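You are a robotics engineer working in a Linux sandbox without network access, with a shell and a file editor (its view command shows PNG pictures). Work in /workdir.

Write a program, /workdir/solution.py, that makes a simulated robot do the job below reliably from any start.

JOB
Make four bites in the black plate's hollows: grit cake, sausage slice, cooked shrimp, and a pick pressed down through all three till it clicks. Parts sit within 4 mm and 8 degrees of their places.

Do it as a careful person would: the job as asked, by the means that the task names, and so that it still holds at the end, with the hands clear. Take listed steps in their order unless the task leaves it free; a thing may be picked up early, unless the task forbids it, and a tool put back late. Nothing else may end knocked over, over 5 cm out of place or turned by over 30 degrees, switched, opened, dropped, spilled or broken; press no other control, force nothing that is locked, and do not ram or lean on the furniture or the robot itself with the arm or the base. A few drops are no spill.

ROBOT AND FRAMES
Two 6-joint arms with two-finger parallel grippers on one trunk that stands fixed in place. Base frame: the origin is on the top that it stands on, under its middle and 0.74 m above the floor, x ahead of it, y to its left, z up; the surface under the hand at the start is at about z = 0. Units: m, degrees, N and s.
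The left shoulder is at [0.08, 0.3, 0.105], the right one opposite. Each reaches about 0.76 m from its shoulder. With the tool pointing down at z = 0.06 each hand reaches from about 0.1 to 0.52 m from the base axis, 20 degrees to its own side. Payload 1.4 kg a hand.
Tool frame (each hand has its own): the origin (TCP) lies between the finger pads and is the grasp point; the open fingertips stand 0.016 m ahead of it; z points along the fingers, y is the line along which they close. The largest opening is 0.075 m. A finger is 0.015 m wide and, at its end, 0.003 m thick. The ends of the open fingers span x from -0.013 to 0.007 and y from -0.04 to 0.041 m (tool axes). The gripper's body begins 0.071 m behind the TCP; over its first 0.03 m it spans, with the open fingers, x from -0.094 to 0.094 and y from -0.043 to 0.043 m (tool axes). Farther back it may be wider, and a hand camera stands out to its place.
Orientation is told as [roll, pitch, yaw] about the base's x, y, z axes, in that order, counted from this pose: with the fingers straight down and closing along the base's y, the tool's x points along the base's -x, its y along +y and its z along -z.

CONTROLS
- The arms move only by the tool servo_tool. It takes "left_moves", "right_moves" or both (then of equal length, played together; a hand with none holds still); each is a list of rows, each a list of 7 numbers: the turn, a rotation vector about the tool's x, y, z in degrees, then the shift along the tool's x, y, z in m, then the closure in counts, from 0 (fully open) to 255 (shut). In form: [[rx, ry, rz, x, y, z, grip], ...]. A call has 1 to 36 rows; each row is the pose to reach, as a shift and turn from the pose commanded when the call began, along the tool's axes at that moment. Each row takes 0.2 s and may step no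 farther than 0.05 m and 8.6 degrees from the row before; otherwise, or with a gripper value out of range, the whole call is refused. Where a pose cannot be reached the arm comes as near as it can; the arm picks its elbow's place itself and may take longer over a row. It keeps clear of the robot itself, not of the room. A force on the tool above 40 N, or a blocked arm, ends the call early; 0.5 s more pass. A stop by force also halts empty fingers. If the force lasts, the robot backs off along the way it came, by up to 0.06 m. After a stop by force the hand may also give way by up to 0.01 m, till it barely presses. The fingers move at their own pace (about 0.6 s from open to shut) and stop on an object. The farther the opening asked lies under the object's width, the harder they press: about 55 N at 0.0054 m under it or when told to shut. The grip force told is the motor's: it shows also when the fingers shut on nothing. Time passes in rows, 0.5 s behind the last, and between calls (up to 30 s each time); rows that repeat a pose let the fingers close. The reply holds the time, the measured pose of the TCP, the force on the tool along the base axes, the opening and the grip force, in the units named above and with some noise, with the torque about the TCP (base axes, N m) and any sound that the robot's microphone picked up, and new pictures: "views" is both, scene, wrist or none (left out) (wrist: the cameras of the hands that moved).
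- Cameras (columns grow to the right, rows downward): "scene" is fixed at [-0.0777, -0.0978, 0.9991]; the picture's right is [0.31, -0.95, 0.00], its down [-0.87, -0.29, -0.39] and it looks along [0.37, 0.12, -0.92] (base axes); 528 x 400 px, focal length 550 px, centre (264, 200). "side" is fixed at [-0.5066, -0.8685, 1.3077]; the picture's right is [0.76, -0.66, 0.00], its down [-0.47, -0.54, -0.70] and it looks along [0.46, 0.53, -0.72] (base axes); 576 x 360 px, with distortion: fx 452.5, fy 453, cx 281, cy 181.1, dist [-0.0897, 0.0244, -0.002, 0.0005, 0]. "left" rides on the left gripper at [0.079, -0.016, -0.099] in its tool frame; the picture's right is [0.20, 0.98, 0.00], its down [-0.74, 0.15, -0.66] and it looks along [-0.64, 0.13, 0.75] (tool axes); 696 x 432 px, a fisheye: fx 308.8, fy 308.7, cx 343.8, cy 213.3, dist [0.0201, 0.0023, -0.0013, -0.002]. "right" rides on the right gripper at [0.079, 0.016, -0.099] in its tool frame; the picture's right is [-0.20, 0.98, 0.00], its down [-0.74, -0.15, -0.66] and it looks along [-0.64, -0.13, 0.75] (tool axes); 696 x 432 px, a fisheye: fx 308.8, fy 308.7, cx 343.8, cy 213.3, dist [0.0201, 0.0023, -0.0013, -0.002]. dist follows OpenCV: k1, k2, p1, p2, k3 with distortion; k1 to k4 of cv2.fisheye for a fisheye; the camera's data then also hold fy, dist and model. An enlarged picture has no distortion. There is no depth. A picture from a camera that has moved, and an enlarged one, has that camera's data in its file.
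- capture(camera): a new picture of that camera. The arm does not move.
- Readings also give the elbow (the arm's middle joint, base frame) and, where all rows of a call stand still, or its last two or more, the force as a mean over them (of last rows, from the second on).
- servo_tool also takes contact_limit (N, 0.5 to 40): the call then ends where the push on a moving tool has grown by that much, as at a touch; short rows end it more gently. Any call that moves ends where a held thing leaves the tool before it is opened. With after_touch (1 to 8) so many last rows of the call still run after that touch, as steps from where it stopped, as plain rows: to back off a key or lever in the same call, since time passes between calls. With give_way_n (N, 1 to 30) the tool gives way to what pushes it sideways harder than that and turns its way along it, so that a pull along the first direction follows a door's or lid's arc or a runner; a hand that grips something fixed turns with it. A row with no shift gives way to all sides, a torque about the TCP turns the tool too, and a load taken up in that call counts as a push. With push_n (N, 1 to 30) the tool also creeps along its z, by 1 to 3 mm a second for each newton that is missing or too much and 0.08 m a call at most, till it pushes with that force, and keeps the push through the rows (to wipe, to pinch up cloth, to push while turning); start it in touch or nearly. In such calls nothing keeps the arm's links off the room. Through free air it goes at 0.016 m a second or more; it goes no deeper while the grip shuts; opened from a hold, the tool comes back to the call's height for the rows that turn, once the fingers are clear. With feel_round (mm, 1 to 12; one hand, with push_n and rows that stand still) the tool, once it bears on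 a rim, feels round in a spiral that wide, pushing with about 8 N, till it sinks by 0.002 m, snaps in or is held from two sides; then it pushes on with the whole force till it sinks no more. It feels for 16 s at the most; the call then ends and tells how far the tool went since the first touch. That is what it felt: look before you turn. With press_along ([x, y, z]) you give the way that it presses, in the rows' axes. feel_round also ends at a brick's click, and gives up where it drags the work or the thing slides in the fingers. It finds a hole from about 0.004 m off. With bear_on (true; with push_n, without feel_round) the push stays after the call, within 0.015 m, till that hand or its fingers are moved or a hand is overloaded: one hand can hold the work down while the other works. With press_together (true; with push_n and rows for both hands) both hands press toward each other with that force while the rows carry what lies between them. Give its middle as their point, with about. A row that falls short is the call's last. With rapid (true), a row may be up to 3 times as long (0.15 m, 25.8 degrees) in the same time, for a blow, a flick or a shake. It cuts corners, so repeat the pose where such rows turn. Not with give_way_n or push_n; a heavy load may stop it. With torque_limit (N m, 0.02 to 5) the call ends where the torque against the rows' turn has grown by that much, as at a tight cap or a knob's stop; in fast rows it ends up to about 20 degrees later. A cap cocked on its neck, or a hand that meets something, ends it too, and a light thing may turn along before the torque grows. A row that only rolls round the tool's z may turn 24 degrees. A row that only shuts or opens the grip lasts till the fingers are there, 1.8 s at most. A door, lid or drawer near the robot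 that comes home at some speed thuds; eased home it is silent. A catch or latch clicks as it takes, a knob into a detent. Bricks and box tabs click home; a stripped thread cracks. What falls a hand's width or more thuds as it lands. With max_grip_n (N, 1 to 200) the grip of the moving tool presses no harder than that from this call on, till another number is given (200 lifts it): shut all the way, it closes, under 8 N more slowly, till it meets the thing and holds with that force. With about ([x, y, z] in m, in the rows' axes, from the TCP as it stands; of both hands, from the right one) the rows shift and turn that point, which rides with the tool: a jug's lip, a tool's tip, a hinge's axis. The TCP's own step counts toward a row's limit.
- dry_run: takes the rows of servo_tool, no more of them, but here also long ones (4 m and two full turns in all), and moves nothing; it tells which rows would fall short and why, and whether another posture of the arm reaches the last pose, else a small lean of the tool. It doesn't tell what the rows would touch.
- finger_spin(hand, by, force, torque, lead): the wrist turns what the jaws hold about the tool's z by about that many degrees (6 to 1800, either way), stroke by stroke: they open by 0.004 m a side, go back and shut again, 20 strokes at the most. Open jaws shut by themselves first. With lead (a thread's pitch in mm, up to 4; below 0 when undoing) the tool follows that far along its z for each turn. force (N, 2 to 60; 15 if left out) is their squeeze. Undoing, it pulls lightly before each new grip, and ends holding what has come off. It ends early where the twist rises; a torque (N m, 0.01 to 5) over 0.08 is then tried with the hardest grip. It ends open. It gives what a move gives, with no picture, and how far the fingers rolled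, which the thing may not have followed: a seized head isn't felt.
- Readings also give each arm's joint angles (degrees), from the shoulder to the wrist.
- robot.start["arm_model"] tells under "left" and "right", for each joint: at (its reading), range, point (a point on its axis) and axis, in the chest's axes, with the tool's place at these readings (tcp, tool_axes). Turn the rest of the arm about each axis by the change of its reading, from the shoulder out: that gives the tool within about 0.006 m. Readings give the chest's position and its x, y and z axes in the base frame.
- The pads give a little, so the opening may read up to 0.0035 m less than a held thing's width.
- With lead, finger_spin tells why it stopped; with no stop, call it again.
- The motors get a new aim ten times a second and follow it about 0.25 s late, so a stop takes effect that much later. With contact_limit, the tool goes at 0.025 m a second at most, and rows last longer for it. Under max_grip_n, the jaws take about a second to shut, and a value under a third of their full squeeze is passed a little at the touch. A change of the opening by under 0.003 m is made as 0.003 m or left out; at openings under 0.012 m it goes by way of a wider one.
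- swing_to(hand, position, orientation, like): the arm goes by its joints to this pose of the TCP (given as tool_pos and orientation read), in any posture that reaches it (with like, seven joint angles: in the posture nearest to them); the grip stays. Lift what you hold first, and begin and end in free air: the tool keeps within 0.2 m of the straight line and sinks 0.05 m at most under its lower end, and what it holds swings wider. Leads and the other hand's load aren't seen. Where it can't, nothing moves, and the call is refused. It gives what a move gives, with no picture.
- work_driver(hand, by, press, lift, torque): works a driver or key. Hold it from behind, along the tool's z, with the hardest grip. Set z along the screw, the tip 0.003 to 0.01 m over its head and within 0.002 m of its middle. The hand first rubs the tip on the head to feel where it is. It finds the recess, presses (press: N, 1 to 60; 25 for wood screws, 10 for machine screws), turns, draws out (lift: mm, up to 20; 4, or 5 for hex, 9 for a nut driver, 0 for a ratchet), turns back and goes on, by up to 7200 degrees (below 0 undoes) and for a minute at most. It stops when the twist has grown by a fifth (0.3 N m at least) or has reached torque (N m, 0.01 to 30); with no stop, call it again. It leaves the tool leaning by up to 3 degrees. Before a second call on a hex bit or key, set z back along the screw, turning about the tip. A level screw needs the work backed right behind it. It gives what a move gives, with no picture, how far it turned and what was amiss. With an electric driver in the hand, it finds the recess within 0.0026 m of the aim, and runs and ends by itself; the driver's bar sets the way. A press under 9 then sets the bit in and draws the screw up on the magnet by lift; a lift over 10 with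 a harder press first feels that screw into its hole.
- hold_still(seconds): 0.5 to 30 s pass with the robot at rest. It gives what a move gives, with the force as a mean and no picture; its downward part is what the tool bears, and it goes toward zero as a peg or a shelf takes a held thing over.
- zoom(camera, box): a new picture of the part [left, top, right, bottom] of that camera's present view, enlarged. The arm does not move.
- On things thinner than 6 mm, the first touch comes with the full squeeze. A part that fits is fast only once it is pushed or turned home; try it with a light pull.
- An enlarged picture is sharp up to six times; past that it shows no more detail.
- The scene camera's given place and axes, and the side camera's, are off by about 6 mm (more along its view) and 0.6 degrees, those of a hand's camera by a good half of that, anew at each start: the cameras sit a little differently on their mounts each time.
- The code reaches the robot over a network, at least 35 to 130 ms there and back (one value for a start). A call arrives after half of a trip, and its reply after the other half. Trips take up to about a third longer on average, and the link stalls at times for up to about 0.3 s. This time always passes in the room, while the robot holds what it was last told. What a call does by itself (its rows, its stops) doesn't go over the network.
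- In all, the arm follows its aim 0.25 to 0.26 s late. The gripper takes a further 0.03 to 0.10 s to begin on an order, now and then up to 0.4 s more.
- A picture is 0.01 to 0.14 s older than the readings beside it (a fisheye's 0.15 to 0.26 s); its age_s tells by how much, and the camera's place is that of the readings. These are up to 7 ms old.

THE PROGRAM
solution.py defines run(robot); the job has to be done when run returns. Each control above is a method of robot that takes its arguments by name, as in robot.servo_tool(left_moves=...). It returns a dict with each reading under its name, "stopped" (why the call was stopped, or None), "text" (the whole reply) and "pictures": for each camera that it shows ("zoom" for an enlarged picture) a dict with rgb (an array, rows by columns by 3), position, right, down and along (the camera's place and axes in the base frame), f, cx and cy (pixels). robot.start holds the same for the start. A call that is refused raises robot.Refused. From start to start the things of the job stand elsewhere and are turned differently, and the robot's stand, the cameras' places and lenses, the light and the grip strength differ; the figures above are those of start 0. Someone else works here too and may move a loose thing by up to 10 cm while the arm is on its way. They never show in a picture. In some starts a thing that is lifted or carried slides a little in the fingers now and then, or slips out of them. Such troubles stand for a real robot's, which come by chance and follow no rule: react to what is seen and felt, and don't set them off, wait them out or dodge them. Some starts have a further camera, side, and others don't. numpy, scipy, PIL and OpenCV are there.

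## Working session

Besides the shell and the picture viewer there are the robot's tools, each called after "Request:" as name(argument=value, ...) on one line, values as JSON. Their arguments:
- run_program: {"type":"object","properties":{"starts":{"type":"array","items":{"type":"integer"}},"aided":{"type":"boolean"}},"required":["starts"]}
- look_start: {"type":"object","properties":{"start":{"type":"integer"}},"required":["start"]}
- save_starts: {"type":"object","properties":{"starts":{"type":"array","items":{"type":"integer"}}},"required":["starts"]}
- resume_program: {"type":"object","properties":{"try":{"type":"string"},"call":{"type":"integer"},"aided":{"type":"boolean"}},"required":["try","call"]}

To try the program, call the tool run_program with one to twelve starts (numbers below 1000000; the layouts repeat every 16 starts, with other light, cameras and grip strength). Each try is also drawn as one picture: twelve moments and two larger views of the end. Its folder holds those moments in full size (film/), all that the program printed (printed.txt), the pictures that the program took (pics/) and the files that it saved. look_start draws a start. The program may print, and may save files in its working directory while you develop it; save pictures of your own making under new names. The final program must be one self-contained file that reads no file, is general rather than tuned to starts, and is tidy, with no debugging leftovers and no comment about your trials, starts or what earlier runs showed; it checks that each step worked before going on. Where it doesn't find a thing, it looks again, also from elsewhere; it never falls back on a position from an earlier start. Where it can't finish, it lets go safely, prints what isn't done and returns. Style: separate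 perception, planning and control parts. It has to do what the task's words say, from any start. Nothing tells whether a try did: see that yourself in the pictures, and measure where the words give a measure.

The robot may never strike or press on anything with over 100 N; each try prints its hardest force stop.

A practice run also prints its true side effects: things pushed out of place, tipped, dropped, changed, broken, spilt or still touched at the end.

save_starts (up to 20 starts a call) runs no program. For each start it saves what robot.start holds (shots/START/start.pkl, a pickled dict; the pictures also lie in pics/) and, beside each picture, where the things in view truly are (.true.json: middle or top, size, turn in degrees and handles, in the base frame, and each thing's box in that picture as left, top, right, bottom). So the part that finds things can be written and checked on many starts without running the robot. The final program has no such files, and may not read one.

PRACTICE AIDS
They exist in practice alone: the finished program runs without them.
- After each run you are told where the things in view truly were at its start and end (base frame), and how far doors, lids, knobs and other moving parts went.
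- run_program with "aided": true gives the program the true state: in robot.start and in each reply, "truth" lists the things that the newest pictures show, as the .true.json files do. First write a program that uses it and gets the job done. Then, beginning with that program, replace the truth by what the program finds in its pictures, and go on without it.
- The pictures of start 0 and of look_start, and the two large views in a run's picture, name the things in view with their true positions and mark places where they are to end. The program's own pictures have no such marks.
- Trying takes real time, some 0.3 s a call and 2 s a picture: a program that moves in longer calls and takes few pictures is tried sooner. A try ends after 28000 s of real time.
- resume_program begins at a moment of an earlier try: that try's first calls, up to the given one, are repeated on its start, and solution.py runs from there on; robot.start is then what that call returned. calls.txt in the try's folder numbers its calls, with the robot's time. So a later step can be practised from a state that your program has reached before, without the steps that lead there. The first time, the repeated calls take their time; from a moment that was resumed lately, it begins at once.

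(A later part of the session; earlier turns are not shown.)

```bash
cd /workdir && ls -la src dev && wc -l src/*.py && cat src/a_geometry.py src/a2_things.py
```

```text
dev:
total 52
drwxr-xr-x 2 agent agent 4096 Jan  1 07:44 .
drwxr-xr-x 9 agent agent 4096 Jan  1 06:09 ..
-rwxr-xr-x 1 agent agent  189 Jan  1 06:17 build.sh
-rw-r--r-- 1 agent agent  834 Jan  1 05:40 exp2.py
-rw-r--r-- 1 agent agent 2959 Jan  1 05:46 exp3.py
-rw-r--r-- 1 agent agent 2655 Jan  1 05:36 exp_head.py
-rw-r--r-- 1 agent agent 3127 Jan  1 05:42 kin.py
-rw-r--r-- 1 agent agent  591 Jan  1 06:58 lib.py
-rw-r--r-- 1 agent agent  896 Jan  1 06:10 log.py
-rw-r--r-- 1 agent agent 1778 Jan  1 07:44 show.py
-rw-r--r-- 1 agent agent 4182 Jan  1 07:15 trace.py
-rw-r--r-- 1 agent agent 2231 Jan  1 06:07 u.py

src:
total 104
drwxr-xr-x 2 agent agent  4096 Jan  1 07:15 .
drwxr-xr-x 9 agent agent  4096 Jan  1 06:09 ..
-rw-r--r-- 1 agent agent  1820 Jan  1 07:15 a2_things.py
-rw-r--r-- 1 agent agent  3165 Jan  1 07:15 a_geometry.py
-rw-r--r-- 1 agent agent  5732 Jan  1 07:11 b0_shapes.py
-rw-r--r-- 1 agent agent  6506 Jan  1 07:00 b1_view.py
-rw-r--r-- 1 agent agent  3444 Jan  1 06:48 b2_find.py
-rw-r--r-- 1 agent agent  3931 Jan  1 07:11 b3_fit.py
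-rw-r--r-- 1 agent agent  3261 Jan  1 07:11 b4_calibrate.py
-rw-r--r-- 1 agent agent  1658 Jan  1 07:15 b5_measure.py
-rw-r--r-- 1 agent agent  5027 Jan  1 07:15 c1_kinematics.py
-rw-r--r-- 1 agent agent  7275 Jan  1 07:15 c2_room.py
-rw-r--r-- 1 agent agent  3824 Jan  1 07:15 c3_world.py
-rw-r--r-- 1 agent agent  7337 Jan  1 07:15 c4_moves.py
-rw-r--r-- 1 agent agent  9177 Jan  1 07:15 d1_arm.py
-rw-r--r-- 1 agent agent 13861 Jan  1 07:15 d2_job.py
   46 src/a2_things.py
  100 src/a_geometry.py
  102 src/b0_shapes.py
  130 src/b1_view.py
   74 src/b2_find.py
   64 src/b3_fit.py
   57 src/b4_calibrate.py
   37 src/b5_measure.py
   97 src/c1_kinematics.py
  137 src/c2_room.py
   66 src/c3_world.py
  136 src/c4_moves.py
  177 src/d1_arm.py
  295 src/d2_job.py
 1518 total
"""Builds four shrimp and grit bites on the black plate.

The file has four parts: geometry (poses, sizes), perception (pictures to poses), planning (grasps
and routes) and control (the arms and the steps of the job). Lengths are in metres and angles in
radians. A pose is a 4 x 4 matrix; a part's pose lies in the middle of its underside.
"""
import copy
import itertools
from collections import namedtuple
from dataclasses import dataclass

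import cv2
import numpy as np
from scipy.ndimage import gaussian_filter1d
from scipy.optimize import least_squares, linear_sum_assignment
from scipy.sparse.csgraph import dijkstra
from scipy.spatial.transform import Rotation

# ======================================================================================== geometry

DEG = np.pi / 180
UP = np.array([0.0, 0.0, 1.0])


def unit(vectors):
    return vectors / (np.linalg.norm(vectors, axis=-1, keepdims=True) + 1e-12)


def turn(vector):
    """Rotation matrices for rotation vectors."""
    vector = np.array(vector, float)
    return Rotation.from_rotvec(vector.reshape(-1, 3)).as_matrix().reshape(vector.shape + (3,))


def turn_vector(matrix):
    """Rotation vectors for rotation matrices or poses."""
    matrix = np.array(matrix[..., :3, :3])
    return Rotation.from_matrix(matrix.reshape(-1, 3, 3)).as_rotvec().reshape(matrix.shape[:-1])


def frame(position=(0, 0, 0), axes=np.eye(3)):
    position, axes = np.asarray(position, float), np.asarray(axes, float)
    pose = np.zeros(np.broadcast_shapes(position.shape[:-1], axes.shape[:-2]) + (4, 4))
    pose[..., :3, :3], pose[..., :3, 3], pose[..., 3, 3] = axes, position, 1
    return pose


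def level(position, yaw=0.0):
    """An upright pose."""
    return frame(position, turn(np.multiply.outer(yaw, UP)))


def inverse(pose):
    return np.linalg.inv(pose)


def origin(pose):
    return pose[..., :3, 3]


def heading(pose):
    return np.arctan2(pose[..., 1, 0] - pose[..., 0, 1], pose[..., 0, 0] + pose[..., 1, 1])


def tilt(pose):
    return np.arccos(np.clip(pose[..., 2, 2], -1, 1))


def apply(pose, points):
    return np.asarray(points, float) @ np.swapaxes(pose[..., :3, :3], -1, -2) + (
        origin(pose)[..., None, :] if pose.ndim > 2 else origin(pose))


def shifted(pose, shift):
    return frame(origin(pose) + shift, pose[..., :3, :3])


def nudged(pose, step):
    """The pose shifted by step[:3] and turned about its origin by step[3:], both in base axes."""
    return frame(origin(pose) + step[..., :3], turn(step[..., 3:]) @ pose[..., :3, :3])


def difference(pose, other):
    """The step that nudges other to pose."""
    spin = turn_vector(pose[..., :3, :3] @ np.swapaxes(other[..., :3, :3], -1, -2))
    return np.concatenate([origin(pose) - origin(other), spin], -1)


def apart(pose, other):
    """Distance as seen from above."""
    return np.linalg.norm((origin(pose) - origin(other))[..., :2], axis=-1)


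def wrap(angle):
    return (angle + np.pi) % (2 * np.pi) - np.pi


def ring(radius, height, count=48):
    angles = np.arange(count) * 2 * np.pi / count
    return np.column_stack([radius * np.cos(angles), radius * np.sin(angles), np.full(count, height)])


@dataclass(frozen=True)
class Kind:
    name: str
    radius: float
    height: float
    seat: float  # the height of its underside in a finished bite
    width: float  # the grip's opening on it
    force: float  # of the grip, in N
    clearance: float  # of the fingertips over its underside
    lift: float  # how far it goes straight up and down
    lean: float  # of the hand, where there is a choice


CAKE = Kind("grit cake", 0.026, 0.020, 0.007, 0.048, 3.5, 0.0075, 0.045, 5 * DEG)
SAUSAGE = Kind("sausage slice", 0.021, 0.010, 0.027, 0.039, 3.0, 0.0025, 0.045, 5 * DEG)
SHRIMP = Kind("shrimp", 0.022, 0.015, 0.037, 0.039, 3.5, 0.002, 0.045, 5 * DEG)
PICK = Kind("pick", 0.007, 0.078, 0.011, 0.013, 40.0, 0.059, 0.056, 15 * DEG)
KINDS = (CAKE, SAUSAGE, SHRIMP, PICK)

# The recipe card's steps: which part goes into which hollows, counted from the left.
STEPS = [(CAKE, (0, 1, 2, 3)), *[(kind, hollows) for hollows in ((0,), (1, 2, 3)) for kind in KINDS[1:]]]
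SHRIMP_TURN = 119 * DEG  # of its open side from the plate's x, as the card draws it

PLATE_SIZE = np.array([0.324, 0.092, 0.012])
PLATE_CORNER = 0.0203
HOLLOWS = np.array([[x, 0, 0] for x in (-0.117, -0.039, 0.039, 0.117)])  # the plate's x points to the robot's right
HOLLOW_RADIUS = 0.0295
HOLE_RADIUS = 0.0033
TRAY_FLOOR, HOLDER_FLOOR = 0.004, 0.005
STANDS = {SHRIMP: (0.05, 0.001), PICK: (0.032, 0.03)}  # radius and height of the piece of tray or holder under one part
PICK_HEAD = 0.069  # its middle, from the tip
CARD_WIDTH, CARD_LENGTH, CARD_LEAN = 0.42, 0.297, 32 * DEG
WALL_BEHIND_CARD = 0.19

FULL_OPENING = 0.075
FINGERS_DOWN = np.diag([-1.0, 1.0, -1.0])
PAD_POINT = np.array([-0.001, 0, 0.012])  # in tool axes; it meets a held part's axis


@dataclass(eq=False)
class Part:
    kind: Kind
    pose: np.ndarray
    score: float = 0.0
```

```bash
cd /workdir && cat src/d2_job.py
```

```text
LOOKOUT_AZIMUTHS = np.array([40, -20, -80, 145, 100]) * DEG
MOST_SETBACKS = 14


class Job:
    """Surveys the table and moves the parts one by one, checking each."""

    def __init__(self, robot):
        self.robot = robot
        self.arms = [Arm(robot, name) for name in ("right", "left")]
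        self.world = World([arm.kinematics for arm in self.arms])
        self.scene_pose = camera_pose(robot.start["pictures"]["scene"])
        self.busy = None  # the arm that is not parked
        self.move, self.in_hand = None, None  # of the part that is held

    # ------------------------------------------------------------------ getting about

    def go(self, arm, posture, slack=0.003):
        """Takes an arm to a posture, with the other one parked."""
        if self.busy is not arm:
            self.park()
        load = load_balls(self.move.part.kind, self.in_hand) if self.move and self.move.arm is arm else ()
        opening = max(arm.opening, FULL_OPENING * (1 - arm.closure / 255))
        route = plan_route(self.world.space(arm.kinematics, slack=slack), arm.angles, posture, opening, load)
        if route is None:
            raise Setback(f"the {arm.name} arm has no free way")
        self.busy = arm
        arm.travel(route)

    def park(self):
        if self.busy:
            self.go(self.busy, parked(self.busy.kinematics))
            self.busy = None

    def fold_arms(self):
        """Parks the arms before anything is known of the table: up first, then aside."""
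        for arm in self.arms:
            kinematics = arm.kinematics
            folded = np.r_[arm.angles[0], parked(kinematics)[1:4], arm.angles[4:]]
            arm.travel([arm.angles, *raised(kinematics, arm.angles, 0.07), folded, parked(kinematics)])

    # ------------------------------------------------------------------ looking

    def scene_view(self):
        return View(self.robot.capture(camera="scene")["pictures"]["scene"], self.scene_pose)

    def close_up(self, camera, whole, point):
        middle, half = whole.project(point), max(0.06 * whole.scale(point), 50)
        box = np.clip([middle - half, middle + half], 0, whole.rgb.shape[1::-1]).astype(int).ravel().tolist()
        return View(self.robot.zoom(camera=camera, box=box)["pictures"]["zoom"], whole.pose)

    def locate_plate(self, view):
        """The first time, the plate's size also tells how high the scene camera is."""
        first = self.world.plate is None
        guess = find_plate(TopView(view, PLATE_SIZE[2]))[0]
        fit = refine(view, PLATE_OUTLINE, guess, spread(0.01, 0.01 if first else 0.0001, 0.01, 3), (5, 4, 3, 2))
        if fit.support < SURE:
            raise Setback("the plate is not to be seen")
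        self.world.plate = level(origin(fit.pose) * [1, 1, 0], heading(fit.pose))
        view.pose = self.scene_pose = shifted(self.scene_pose, -origin(fit.pose) * UP)

    def locate_card(self, top):
        fit = refine(top.view, CARD_SHAPE, find_card(top)[0], spread(0.02, 0.0001, 0.01, 3), (10, 8, 6, 4, 3))
        if fit.support < SURE:
            raise Setback("the recipe card is not to be seen")
        self.world.card = fit.pose

    def add_parts(self, camera, whole, table):
        """Adds the loose parts that a view shows, each confirmed in a close-up."""
        world, parts = self.world, list(self.world.loose)
        for candidate in find_parts(whole, table):
            known = [part for part in parts + world.placed() if part.kind is candidate.kind]
            if self.wanted(candidate.kind) > 0 and all(apart(part.pose, candidate.pose) > 0.02 for part in known):
                view = self.close_up(camera, whole, apply(candidate.pose, candidate.kind.height * UP))
                parts.append(measure_part(view, candidate, 0.008))
        world.loose = []
        for part in sorted(parts, key=lambda part: -part.score):
            if part.score > SURE and self.short_of(part.kind) and all(apart(part.pose, other.pose) > 0.02 for other in world.loose):
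                world.loose.append(part)

    def wanted(self, kind):
        return len(self.world.lacking(kind)) - bool(self.move and self.move.part.kind is kind)

    def short_of(self, kind):
        return sum(part.kind is kind for part in self.world.loose) < self.wanted(kind)

    def survey(self):
        """Finds everything afresh with the arms parked."""
        self.park()
        view = self.scene_view()
        self.locate_plate(view)
        top = TopView(view, 0.0)
        self.locate_card(top)
        self.world.loose = []
        self.add_parts("scene", view, top.table)
        self.world.map_table([top, TopView(View(self.robot.start["pictures"]["scene"], self.scene_pose), 0.0)])

    def search_further(self):
        """While parts are missing, each arm swings round to uncover the table and to look for itself."""
        for arm, azimuth in itertools.product(self.arms, LOOKOUT_AZIMUTHS):
            if not any(self.short_of(kind) for kind in KINDS):
                break
            self.go(arm, lookout(arm.kinematics, azimuth))
            whole = Snapshot(self.robot.capture(camera=arm.name)["pictures"][arm.name], arm.angles, arm.opening)
            self.add_parts("scene", self.scene_view(), None)
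            self.add_parts(arm.name, hand_view(whole, arm.kinematics, arm.mount), None)

    def calibrate_arm(self, arm):
        """Finds an arm's errors from its views of the plate, and ties it to the scene camera there."""
        kinematics, plate, snapshots = arm.kinematics, self.world.plate, []
        arm.ask_opening(FULL_OPENING)
        for posture in calibration_postures(self.world.space(kinematics, slack=0.02), plate):
            self.go(arm, posture, 0.02)
            snapshots.append(arm.snapshot())
        self.park()
        self.locate_plate(self.scene_view())
        if len(snapshots) < 4 or apart(plate, self.world.plate) > 0.003:
            raise Setback("the plate was not seen often enough in one place")
        mount, support = find_mount(snapshots, arm.mount)
        mount, seen, misfits = calibrate(snapshots, kinematics, mount, plate, 0.012)
        if support < SURE or np.sum(misfits < 6) < len(misfits) - 1:
            kinematics.set_errors(USUAL_ERRORS[:6], USUAL_ERRORS[6:12])
            raise Setback(f"the {arm.name} hand's views of the plate do not agree")
        arm.mount, arm.calibrated, kinematics.stand = mount, True, plate @ inverse(seen) @ kinematics.stand

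    # ------------------------------------------------------------------ taking

    def choose(self, kind, hollows):
        move = choose_move(self.world, self.arms, kind, hollows, self.busy)
        if move is None:
            raise Setback(f"no {kind.name} is to be found")
        if move.cost >= NO_WAY:
            move = choose_relay(self.world, self.arms, move)
        if move.cost >= NO_WAY:
            raise Setback(f"a {kind.name} lies out of reach")
        return move

    def sight(self, move):
        """Brings the open hand over the part and looks. Tells whether the part lies as planned for."""
        arm, part, kind = move.arm, move.part, move.part.kind
        if self.busy is not arm:
            self.park()
        arm.ask_opening(kind.width + PLAY_TO_TAKE)
        self.go(arm, arm.kinematics.solve(hover(part.pose @ move.grip, kind)))
        seen = measure_part(arm.look(), part, 0.02)
        if seen.score < SURE:
            raise Setback(f"a {kind.name} is no longer where it was seen")
        miss, part.pose = difference(seen.pose, part.pose), seen.pose
        return np.linalg.norm(miss[:2]) < 0.009 and abs(miss[5]) < 10 * DEG

    def take(self, move):
        arm, part, kind = move.arm, move.part, move.part.kind
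        tool = part.pose @ move.grip
        for height, within in ((0.005, 0.002), (0, 0.001)):
            miss = arm.settle(shifted(tool, height * UP), PAD_POINT, within, within)
            if np.linalg.norm(miss[:3]) > 0.004:
                raise Setback(f"the fingers did not get round a {kind.name}")
        arm.shut(kind.force)
        if not arm.holds(kind):
            arm.open(kind.width + PLAY_TO_TAKE)
            raise Setback(f"the fingers did not close on a {kind.name}")
        self.world.loose.remove(part)
        off_middle = (origin(inverse(arm.tool) @ part.pose) - origin(inverse(move.grip)))[1]
        self.move, self.in_hand = move, frame([0, -off_middle, 0]) @ inverse(arm.tool) @ part.pose
        arm.rise(kind.lift)
        self.check_load()

    def check_load(self):
        """Measures how the held part sits in the fingers, and returns the rest of that view."""
        arm, kind = self.move.arm, self.move.part.kind
        view = arm.look()
        held = measure_held(view, Part(kind, arm.tool @ self.in_hand), arm.tool)
        if not arm.holds(kind) or held.score < SURE:
            raise Setback(f"the {kind.name} does not sit in the fingers")
        self.in_hand = inverse(arm.tool) @ held.pose
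        return view.without(solids([held]), 5)

    # ------------------------------------------------------------------ placing

    def target(self):
        move = self.move
        return move.spot if move.hollow is None else self.world.goal(move.part.kind, move.hollow)

    def align(self, view, hollow):
        """Puts the plate where this view shows the hollow, or the part on top in it."""
        world, stack = self.world, self.world.stack(hollow)
        if stack:
            seen = measure_part(view, stack[-1], 0.012)
            plate, support = shifted(world.plate, origin(seen.pose) - origin(stack[-1].pose)), seen.score
        else:
            plate, _, support = measure_plate(view.without(solids(world.placed()), 5), world.plate)
        if support < SURE or apart(plate @ frame(HOLLOWS[hollow]), world.site(hollow)) > 0.01:
            raise Setback(f"hollow {hollow + 1} does not look as it should")
        world.plate = plate

    def bring(self):
        """Carries the held part over its target and looks at both. Returns the pose for the part."""
        arm, kind = self.move.arm, self.move.part.kind
        goal = choose_release(self.world.space(arm.kinematics), kind, self.target(), self.in_hand)
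        if goal is None:
            raise Setback(f"the {kind.name} cannot be left as it is held")
        spin = inverse(self.target()) @ goal
        self.go(arm, arm.kinematics.solve(hover(goal @ inverse(self.in_hand), kind)))
        view = self.check_load()
        if self.move.hollow is not None:
            self.align(view, self.move.hollow)
        return self.target() @ spin

    def set_down(self, arm, tool):
        arm.settle(shifted(tool, 0.007 * UP), origin(self.in_hand))
        arm.settle(shifted(tool, -0.0005 * UP), origin(self.in_hand), tries=1)

    def thread(self, arm, tool):
        """Leads the pick's tip through the shrimp's curl and down the holes."""
        for height in (0.046, 0.03):
            arm.settle(shifted(tool, height * UP), origin(self.in_hand))
        for height in (0.018, 0.005):
            arm.slide(shifted(tool, height * UP), 0.004)
            if difference(arm.tool, tool)[2] > height + 0.004:
                raise Setback("the pick missed the hole")

    def place(self):
        move, arm, kind = self.move, self.move.arm, self.move.part.kind
        goal = self.bring()
        tool = goal @ inverse(self.in_hand)
        if kind is not PICK:
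            self.set_down(arm, tool)
        else:
            self.thread(arm, tool)
            if move.hollow is not None and not arm.press(tool, range(3, 31, 3)):
                raise Setback("the pick did not click")
        self.move = None
        arm.open(arm.opening + 0.002 + PLAY_TO_LEAVE)
        arm.rise(kind.lift)
        arm.slide(hover(tool, kind))
        self.inspect(arm, Part(kind, goal), move.hollow)

    def inspect(self, arm, part, hollow):
        """A part that was let go counts for its bite if it sits well; else it is loose again."""
        seen = measure_part(arm.look(), part, 0.012)
        if seen.score < SURE:
            raise Setback(f"the {part.kind.name} is not where it was left")
        if hollow is not None and (part.kind is PICK or sits_well(seen, part, self.world.site(hollow))):
            self.world.bites[hollow].append(Part(part.kind, inverse(self.world.site(hollow)) @ seen.pose))
        else:
            self.world.loose.append(seen)

    # ------------------------------------------------------------------ the whole

    def take_stock(self):
        """Gets clear of the work and finds out how things stand."""
        if self.busy:
            self.busy.rise(max(0.14 - origin(self.busy.tool)[2], 0.01))
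        if self.move and not self.move.arm.holds(self.move.part.kind):
            self.move = None
        self.survey()
        for arm in self.arms:
            if not arm.calibrated:
                self.calibrate_arm(arm)
        self.search_further()

    def build(self):
        for _ in range(4 * len(KINDS) * len(HOLLOWS)):
            if self.move:
                self.place()
            elif step := self.world.next_step():
                move = self.choose(*step)
                if self.sight(move):
                    self.take(move)
            else:
                return

    def work(self):
        self.fold_arms()
        for _ in range(MOST_SETBACKS):
            try:
                self.take_stock()
                self.build()
                break
            except Setback as setback:
                print(f"Setback: {setback}.")
        self.park()

    def report(self):
        for hollow, bite in enumerate(self.world.bites):
            lacks = ", ".join(kind.name for kind in KINDS[len(bite):])
            print(f"Bite {hollow + 1}:", f"not done, it lacks: {lacks}." if lacks else "done.")


def run(robot):
    job = Job(robot)
    job.work()
    job.report()
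```

```bash
cd /workdir && cat src/d1_arm.py src/c3_world.py
```

```text
# ========================================================================================= control

BACKLASH = np.array([0.16, 0.04, 0.01, 0.03, 0.07, 0.04]) * DEG
FRICTION_LAG = np.array([0.24, 0.53, 0.55, 0.55, 0.48, 0.38]) * DEG + BACKLASH
STIFFNESS = np.array([80, 150, 70, 40, 20, 10])
RUN_UPS = np.array(list(itertools.product(*[[-1.9, -1.2, -0.7, 0.7, 1.2, 1.9]] * 5, [0.8]))) * DEG
ROW_SHIFT, ROW_TURN, MOST_ROWS = 0.04, 7 * DEG, 36
HAND_BOX = [194, 4, 494, 304]  # the part of a hand's picture with the fingertips and what lies under them


class Setback(Exception):
    """A step did not go as planned; a fresh look may mend it."""


class Arm:
    """Moves one arm by its joints, making up for their friction."""

    def __init__(self, robot, name):
        self.robot, self.name = robot, name
        self.kinematics = Kinematics(robot.start["arm_model"][name], robot.start["chest position"])
        self.way = np.zeros(6)
        self.note(robot.start)
        self.mount = inverse(self.kinematics.forward(self.angles)) @ camera_pose(robot.start["pictures"][name])
        self.aim = None
        self.closure = 0
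        self.lag = np.array([-FRICTION_LAG, FRICTION_LAG])
        self.snapped = self.calibrated = False

    def note(self, reply):
        axes = Rotation.from_euler("xyz", reply[f"{self.name}_orientation"], degrees=True).as_matrix() @ FINGERS_DOWN
        self.angles = self.kinematics.inverse(frame(reply[f"{self.name}_tool_pos"], axes)) - BACKLASH * self.way
        self.opening = reply[f"{self.name}_opening"]
        self.squeeze = reply[f"{self.name}_grasp_force"]

    @property
    def tool(self):
        return self.kinematics.tool(self.angles)

    def take_aim(self):
        """Rows count from the commanded pose, which is unknown at the start and after a stop."""
        angles = np.clip(self.angles, self.kinematics.low + 2 * DEG, self.kinematics.high - 2 * DEG)
        pose = self.kinematics.forward(angles)
        orientation = Rotation.from_matrix(pose[:3, :3] @ FINGERS_DOWN).as_euler("xyz", degrees=True)
        try:
            self.note(self.robot.swing_to(hand=self.name, position=origin(pose).tolist(), orientation=orientation.tolist()))
        except self.robot.Refused:
            self.note(self.robot.hold_still(seconds=0.5))
        self.aim = angles

    def send(self, aims, **options):
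        """One row for each posture, and more where the step is too long for one."""
        aims = np.clip([self.aim, *aims], self.kinematics.low + 1.5 * DEG, self.kinematics.high - 1.5 * DEG)
        counts = 1 + (self.effort(aims) / 1.15).astype(int)
        aims = np.vstack([np.linspace(first, second, count + 1)[1:] for first, second, count in zip(aims, aims[1:], counts)])
        for first in range(0, len(aims), MOST_ROWS):
            batch = aims[first:first + MOST_ROWS]
            steps = inverse(self.kinematics.forward(self.aim)) @ self.kinematics.forward(batch)
            rows = [[*(turn_vector(step) / DEG).tolist(), *origin(step).tolist(), self.closure] for step in steps]
            try:
                reply = self.robot.servo_tool(**{f"{self.name}_moves": rows}, **options)
            except self.robot.Refused as refusal:
                self.aim = None
                raise Setback(f"the {self.name} arm's move was refused: {refusal}")
            self.note(reply)
            self.aim = batch[-1]
            self.snapped |= any(sound in str(reply.get("heard")) for sound in ("snap", "click"))
            if reply["stopped"] or "out of reach" in reply["text"]:
                self.aim = None
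                raise Setback(f"the {self.name} arm stopped: {reply['stopped'] or 'out of reach'}")

    def effort(self, path):
        """How many rows each step of a path is worth."""
        poses = self.kinematics.forward(path)
        steps = difference(poses[1:], poses[:-1])
        return np.max([np.linalg.norm(steps[:, :3], axis=1) / ROW_SHIFT, np.linalg.norm(steps[:, 3:], axis=1) / ROW_TURN,
                       abs(np.diff(path, axis=0)).max(1) / ROW_TURN], axis=0)

    def follow(self, path, still=0.12 * DEG):
        """Goes through postures; each joint that moves is led by its lag in that direction."""
        if self.aim is None:
            self.take_aim()
        aims, last = [self.aim], self.angles
        for angles in path:
            moving = (abs(angles - last) > still) | (np.sign(angles - last) == self.way)
            self.way, last = np.where(moving, np.sign(angles - last), self.way), np.where(moving, angles, last)
            aims.append(np.where(moving, angles + np.where(self.way > 0, self.lag[1], self.lag[0]), aims[-1]))
        self.send(aims[1:] + aims[-1:])

    def travel(self, route):
        """Along straight lines in the joints, gathering and losing speed gently."""
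        fine = np.vstack([np.linspace(first, second, 40) for first, second in zip([self.angles, *route[1:-1]], route[1:])])
        marks = np.r_[0, np.cumsum(self.effort(fine) + 1e-9)]
        count = int(marks[-1]) + 3
        speeds = np.minimum(np.minimum(np.arange(1, count + 1), np.arange(count, 0, -1)), 3)
        stops = np.cumsum(speeds) / speeds.sum() * marks[-1]
        self.follow(np.column_stack([np.interp(stops, marks, column) for column in fine.T]))

    def line(self, tool, step):
        """Postures on the straight way to a pose of the tool."""
        change = difference(tool, self.tool)
        count = 1 + int(max(np.linalg.norm(change[:3]) / step, np.linalg.norm(change[3:]) / (3 * DEG)))
        path = self.kinematics.solve(nudged(self.tool, np.outer(np.arange(1, count + 1) / count, change)))
        if self.kinematics.margin(path).min() < 0:
            raise Setback(f"the {self.name} arm cannot reach there")
        return path

    def slide(self, tool, step=0.012):
        self.follow(self.line(tool, step))

    def rise(self, height, step=0.008):
        """Straight up, as far as the arm can."""
        path = self.kinematics.solve(shifted(self.tool, np.outer(np.linspace(0, height, 2 + int(height / step))[1:], UP)))
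        self.follow(path[np.logical_and.accumulate(self.kinematics.margin(path) > 2 * DEG)])

    def settle(self, tool, point=(0, 0, 0), sideways=0.0007, upright=0.0015, tries=5):
        """Brings a point of the tool to its place from above with all joints sliding, which repeats well."""
        goal, spot = self.line(tool, 1.0)[-1], frame(point)
        motion = difference(self.kinematics.tool(goal + 1e-5 * np.eye(6)) @ spot, tool @ spot).T / 1e-5
        moves = RUN_UPS @ motion[:3].T
        run_up = RUN_UPS[np.argmin(np.linalg.norm(moves[:, :2], axis=1) + 0.3 * abs(moves[:, 2] - 0.007))]
        weights = 1 / np.array([0.0003] * 3 + [0.3 * DEG] * 3)
        gain = np.linalg.pinv(np.vstack([motion * weights[:, None], np.eye(6) / (0.15 * DEG)]))[:, :6] * weights
        sides = (run_up < 0).astype(int), np.arange(6)
        for _ in range(tries):
            lead_in = self.line(self.kinematics.tool(goal + run_up), 0.015)
            self.follow([*lead_in, *(goal + np.outer([1, 0.6, 0.3, 0.1, 0], run_up))])
            miss = difference(tool @ spot, self.tool @ spot)
            self.lag[sides] = np.clip(self.lag[sides] + 0.6 * gain @ miss, *np.sort(np.outer([0.2, 2], -np.sign(run_up) * FRICTION_LAG), axis=0))
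            if np.linalg.norm(miss[:2]) < sideways and abs(miss[2]) < upright:
                break
        return miss

    def press(self, tool, forces):
        """Presses straight down from this pose, harder step by step, until something clicks. Tells whether it did."""
        self.snapped, drift = False, np.zeros(6)
        for force in forces:
            drift[2] = difference(self.tool, tool)[2] - 0.001
            angles = self.kinematics.solve(nudged(tool, drift))
            torques = -force * self.kinematics.jacobian(angles)[2]
            aim = angles + torques / STIFFNESS + np.clip(torques / 0.5, -1, 1) * FRICTION_LAG
            self.send(self.aim + np.outer([1 / 3, 2 / 3, 1, 1, 1], aim - self.aim))
            if self.snapped:
                break
            drift += [0.6, 0.6, 0, 0.4, 0.4, 0.4] * difference(tool, self.tool)
        self.send(np.linspace(self.aim, self.angles, 4)[1:])
        return self.snapped

    def snapshot(self):
        return Snapshot(self.robot.zoom(camera=self.name, box=HAND_BOX)["pictures"]["zoom"], self.angles, self.opening)

    def look(self):
        return hand_view(self.snapshot(), self.kinematics, self.mount)

    def ask_opening(self, opening):
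        self.closure = int(np.clip((FULL_OPENING - opening) / FULL_OPENING * 255, 0, 255))

    def rest(self, rows, **options):
        if self.aim is None:
            self.take_aim()
        self.send(np.tile(self.aim, (rows, 1)), **options)

    def open(self, opening):
        self.ask_opening(opening)
        self.rest(3)

    def shut(self, force):
        self.closure = 255
        self.rest(6, max_grip_n=force)
        for _ in range(3):
            if self.squeeze > 0.5 * force:
                break
            self.rest(3)

    def holds(self, kind):
        return self.closure == 255 and abs(self.opening - kind.width) < 0.2 * kind.width


class World:
    """What is known of the table, in the scene camera's reckoning. A bite's parts have their poses in its hollow's frame."""

    def __init__(self, arms):
        self.arms = arms
        self.plate, self.card, self.clutter = None, None, None
        self.loose, self.stands, self.spots = [], [], []
        self.bites = [[] for _ in HOLLOWS]

    def site(self, hollow):
        return self.plate @ frame(HOLLOWS[hollow])

    def stack(self, hollow):
        return [Part(part.kind, self.site(hollow) @ part.pose) for part in self.bites[hollow]]

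    def placed(self):
        return [part for hollow in range(len(HOLLOWS)) for part in self.stack(hollow)]

    def lacking(self, kind):
        return [hollow for hollow, bite in enumerate(self.bites) if len(bite) <= KINDS.index(kind)]

    def next_step(self):
        """The kind of part that the card asks for next and the hollows that it may go to; None when all is done."""
        for kind, hollows in STEPS:
            waiting = [hollow for hollow in self.lacking(kind) if hollow in hollows]
            if waiting:
                return kind, waiting
        return None

    def on_plate(self, part):
        return rounded_box(*origin(inverse(self.plate) @ part.pose)[:2], *PLATE_SIZE[:2] / 2, PLATE_CORNER) < 0

    def goal(self, kind, hollow):
        """A sausage slice and a pick go over the holes beneath them, the others in the hollow's middle."""
        holes = [origin(part.pose) for part in self.bites[hollow][:2] if kind in (SAUSAGE, PICK)] or [UP]
        return self.site(hollow) @ level([*np.mean(holes, axis=0)[:2], kind.seat], SHRIMP_TURN)

    def prisms(self, but=None, slack=0.003):
        """All things on the table but one, those that are less well known taken as wider by slack."""
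        card = self.card @ frame(axes=turn([0, CARD_LEAN, 0])) @ frame([0.1, 0, 0])
        prisms = [block(card, 0.2 + 2 * slack, CARD_WIDTH + 2 * slack, CARD_LENGTH),
                  block(self.card @ frame([WALL_BEHIND_CARD + 0.5, 0, 0]), 1, 3, 1),
                  block(self.plate, *PLATE_SIZE, PLATE_CORNER), *self.stands]
        prisms += [post(part.pose, part.kind.radius + slack, part.kind.height) for part in self.loose if part is not but]
        return prisms + [post(part.pose, part.kind.radius, part.kind.height) for part in self.placed()]

    def space(self, kinematics, but=None, slack=0.003):
        return Space(kinematics, self.prisms(but, slack) + robot_prisms(self.arms, kinematics), self.clutter)

    def map_table(self, tops):
        """Notes the holder and tray, the clutter and the free spots from top views, of which the first is the newest."""
        bare = tops[0].bare()
        self.stands = [stand for stand in self.stands if not sample(np.uint8(bare), TopView.cells(origin(stand.pose)[None]), 0)]
        for part in self.loose:
            foot = level(origin(part.pose) * [1, 1, 0])
            if part.kind in STANDS and not self.on_plate(part) and all(apart(foot, stand.pose) > 0.01 for stand in self.stands):
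                self.stands.append(post(foot, *STANDS[part.kind]))
        distance = prism_distance(self.prisms() + robot_prisms(self.arms), tops[0].points)
        clear = np.uint8((distance < 0.045) | np.any([top.bare() for top in tops], axis=0) | ~np.any([top.seen for top in tops], axis=0))
        outside, inside = (cv2.distanceTransform(mask, cv2.DIST_L2, 5) for mask in (clear, 1 - clear))
        self.clutter = np.minimum(outside - inside, 1000) * TopView.STEP
        free = np.minimum(cv2.distanceTransform(np.uint8(bare), cv2.DIST_L2, 5) * TopView.STEP, distance)
        between_arms = (abs(tops[0].points[..., 1]) < 0.3) & (abs(tops[0].points[..., 0] - 0.25) < 0.2)
        self.spots = [origin(pose) for pose, _ in tops[0].peaks([free * between_arms], 0.04, 0.07)]
```

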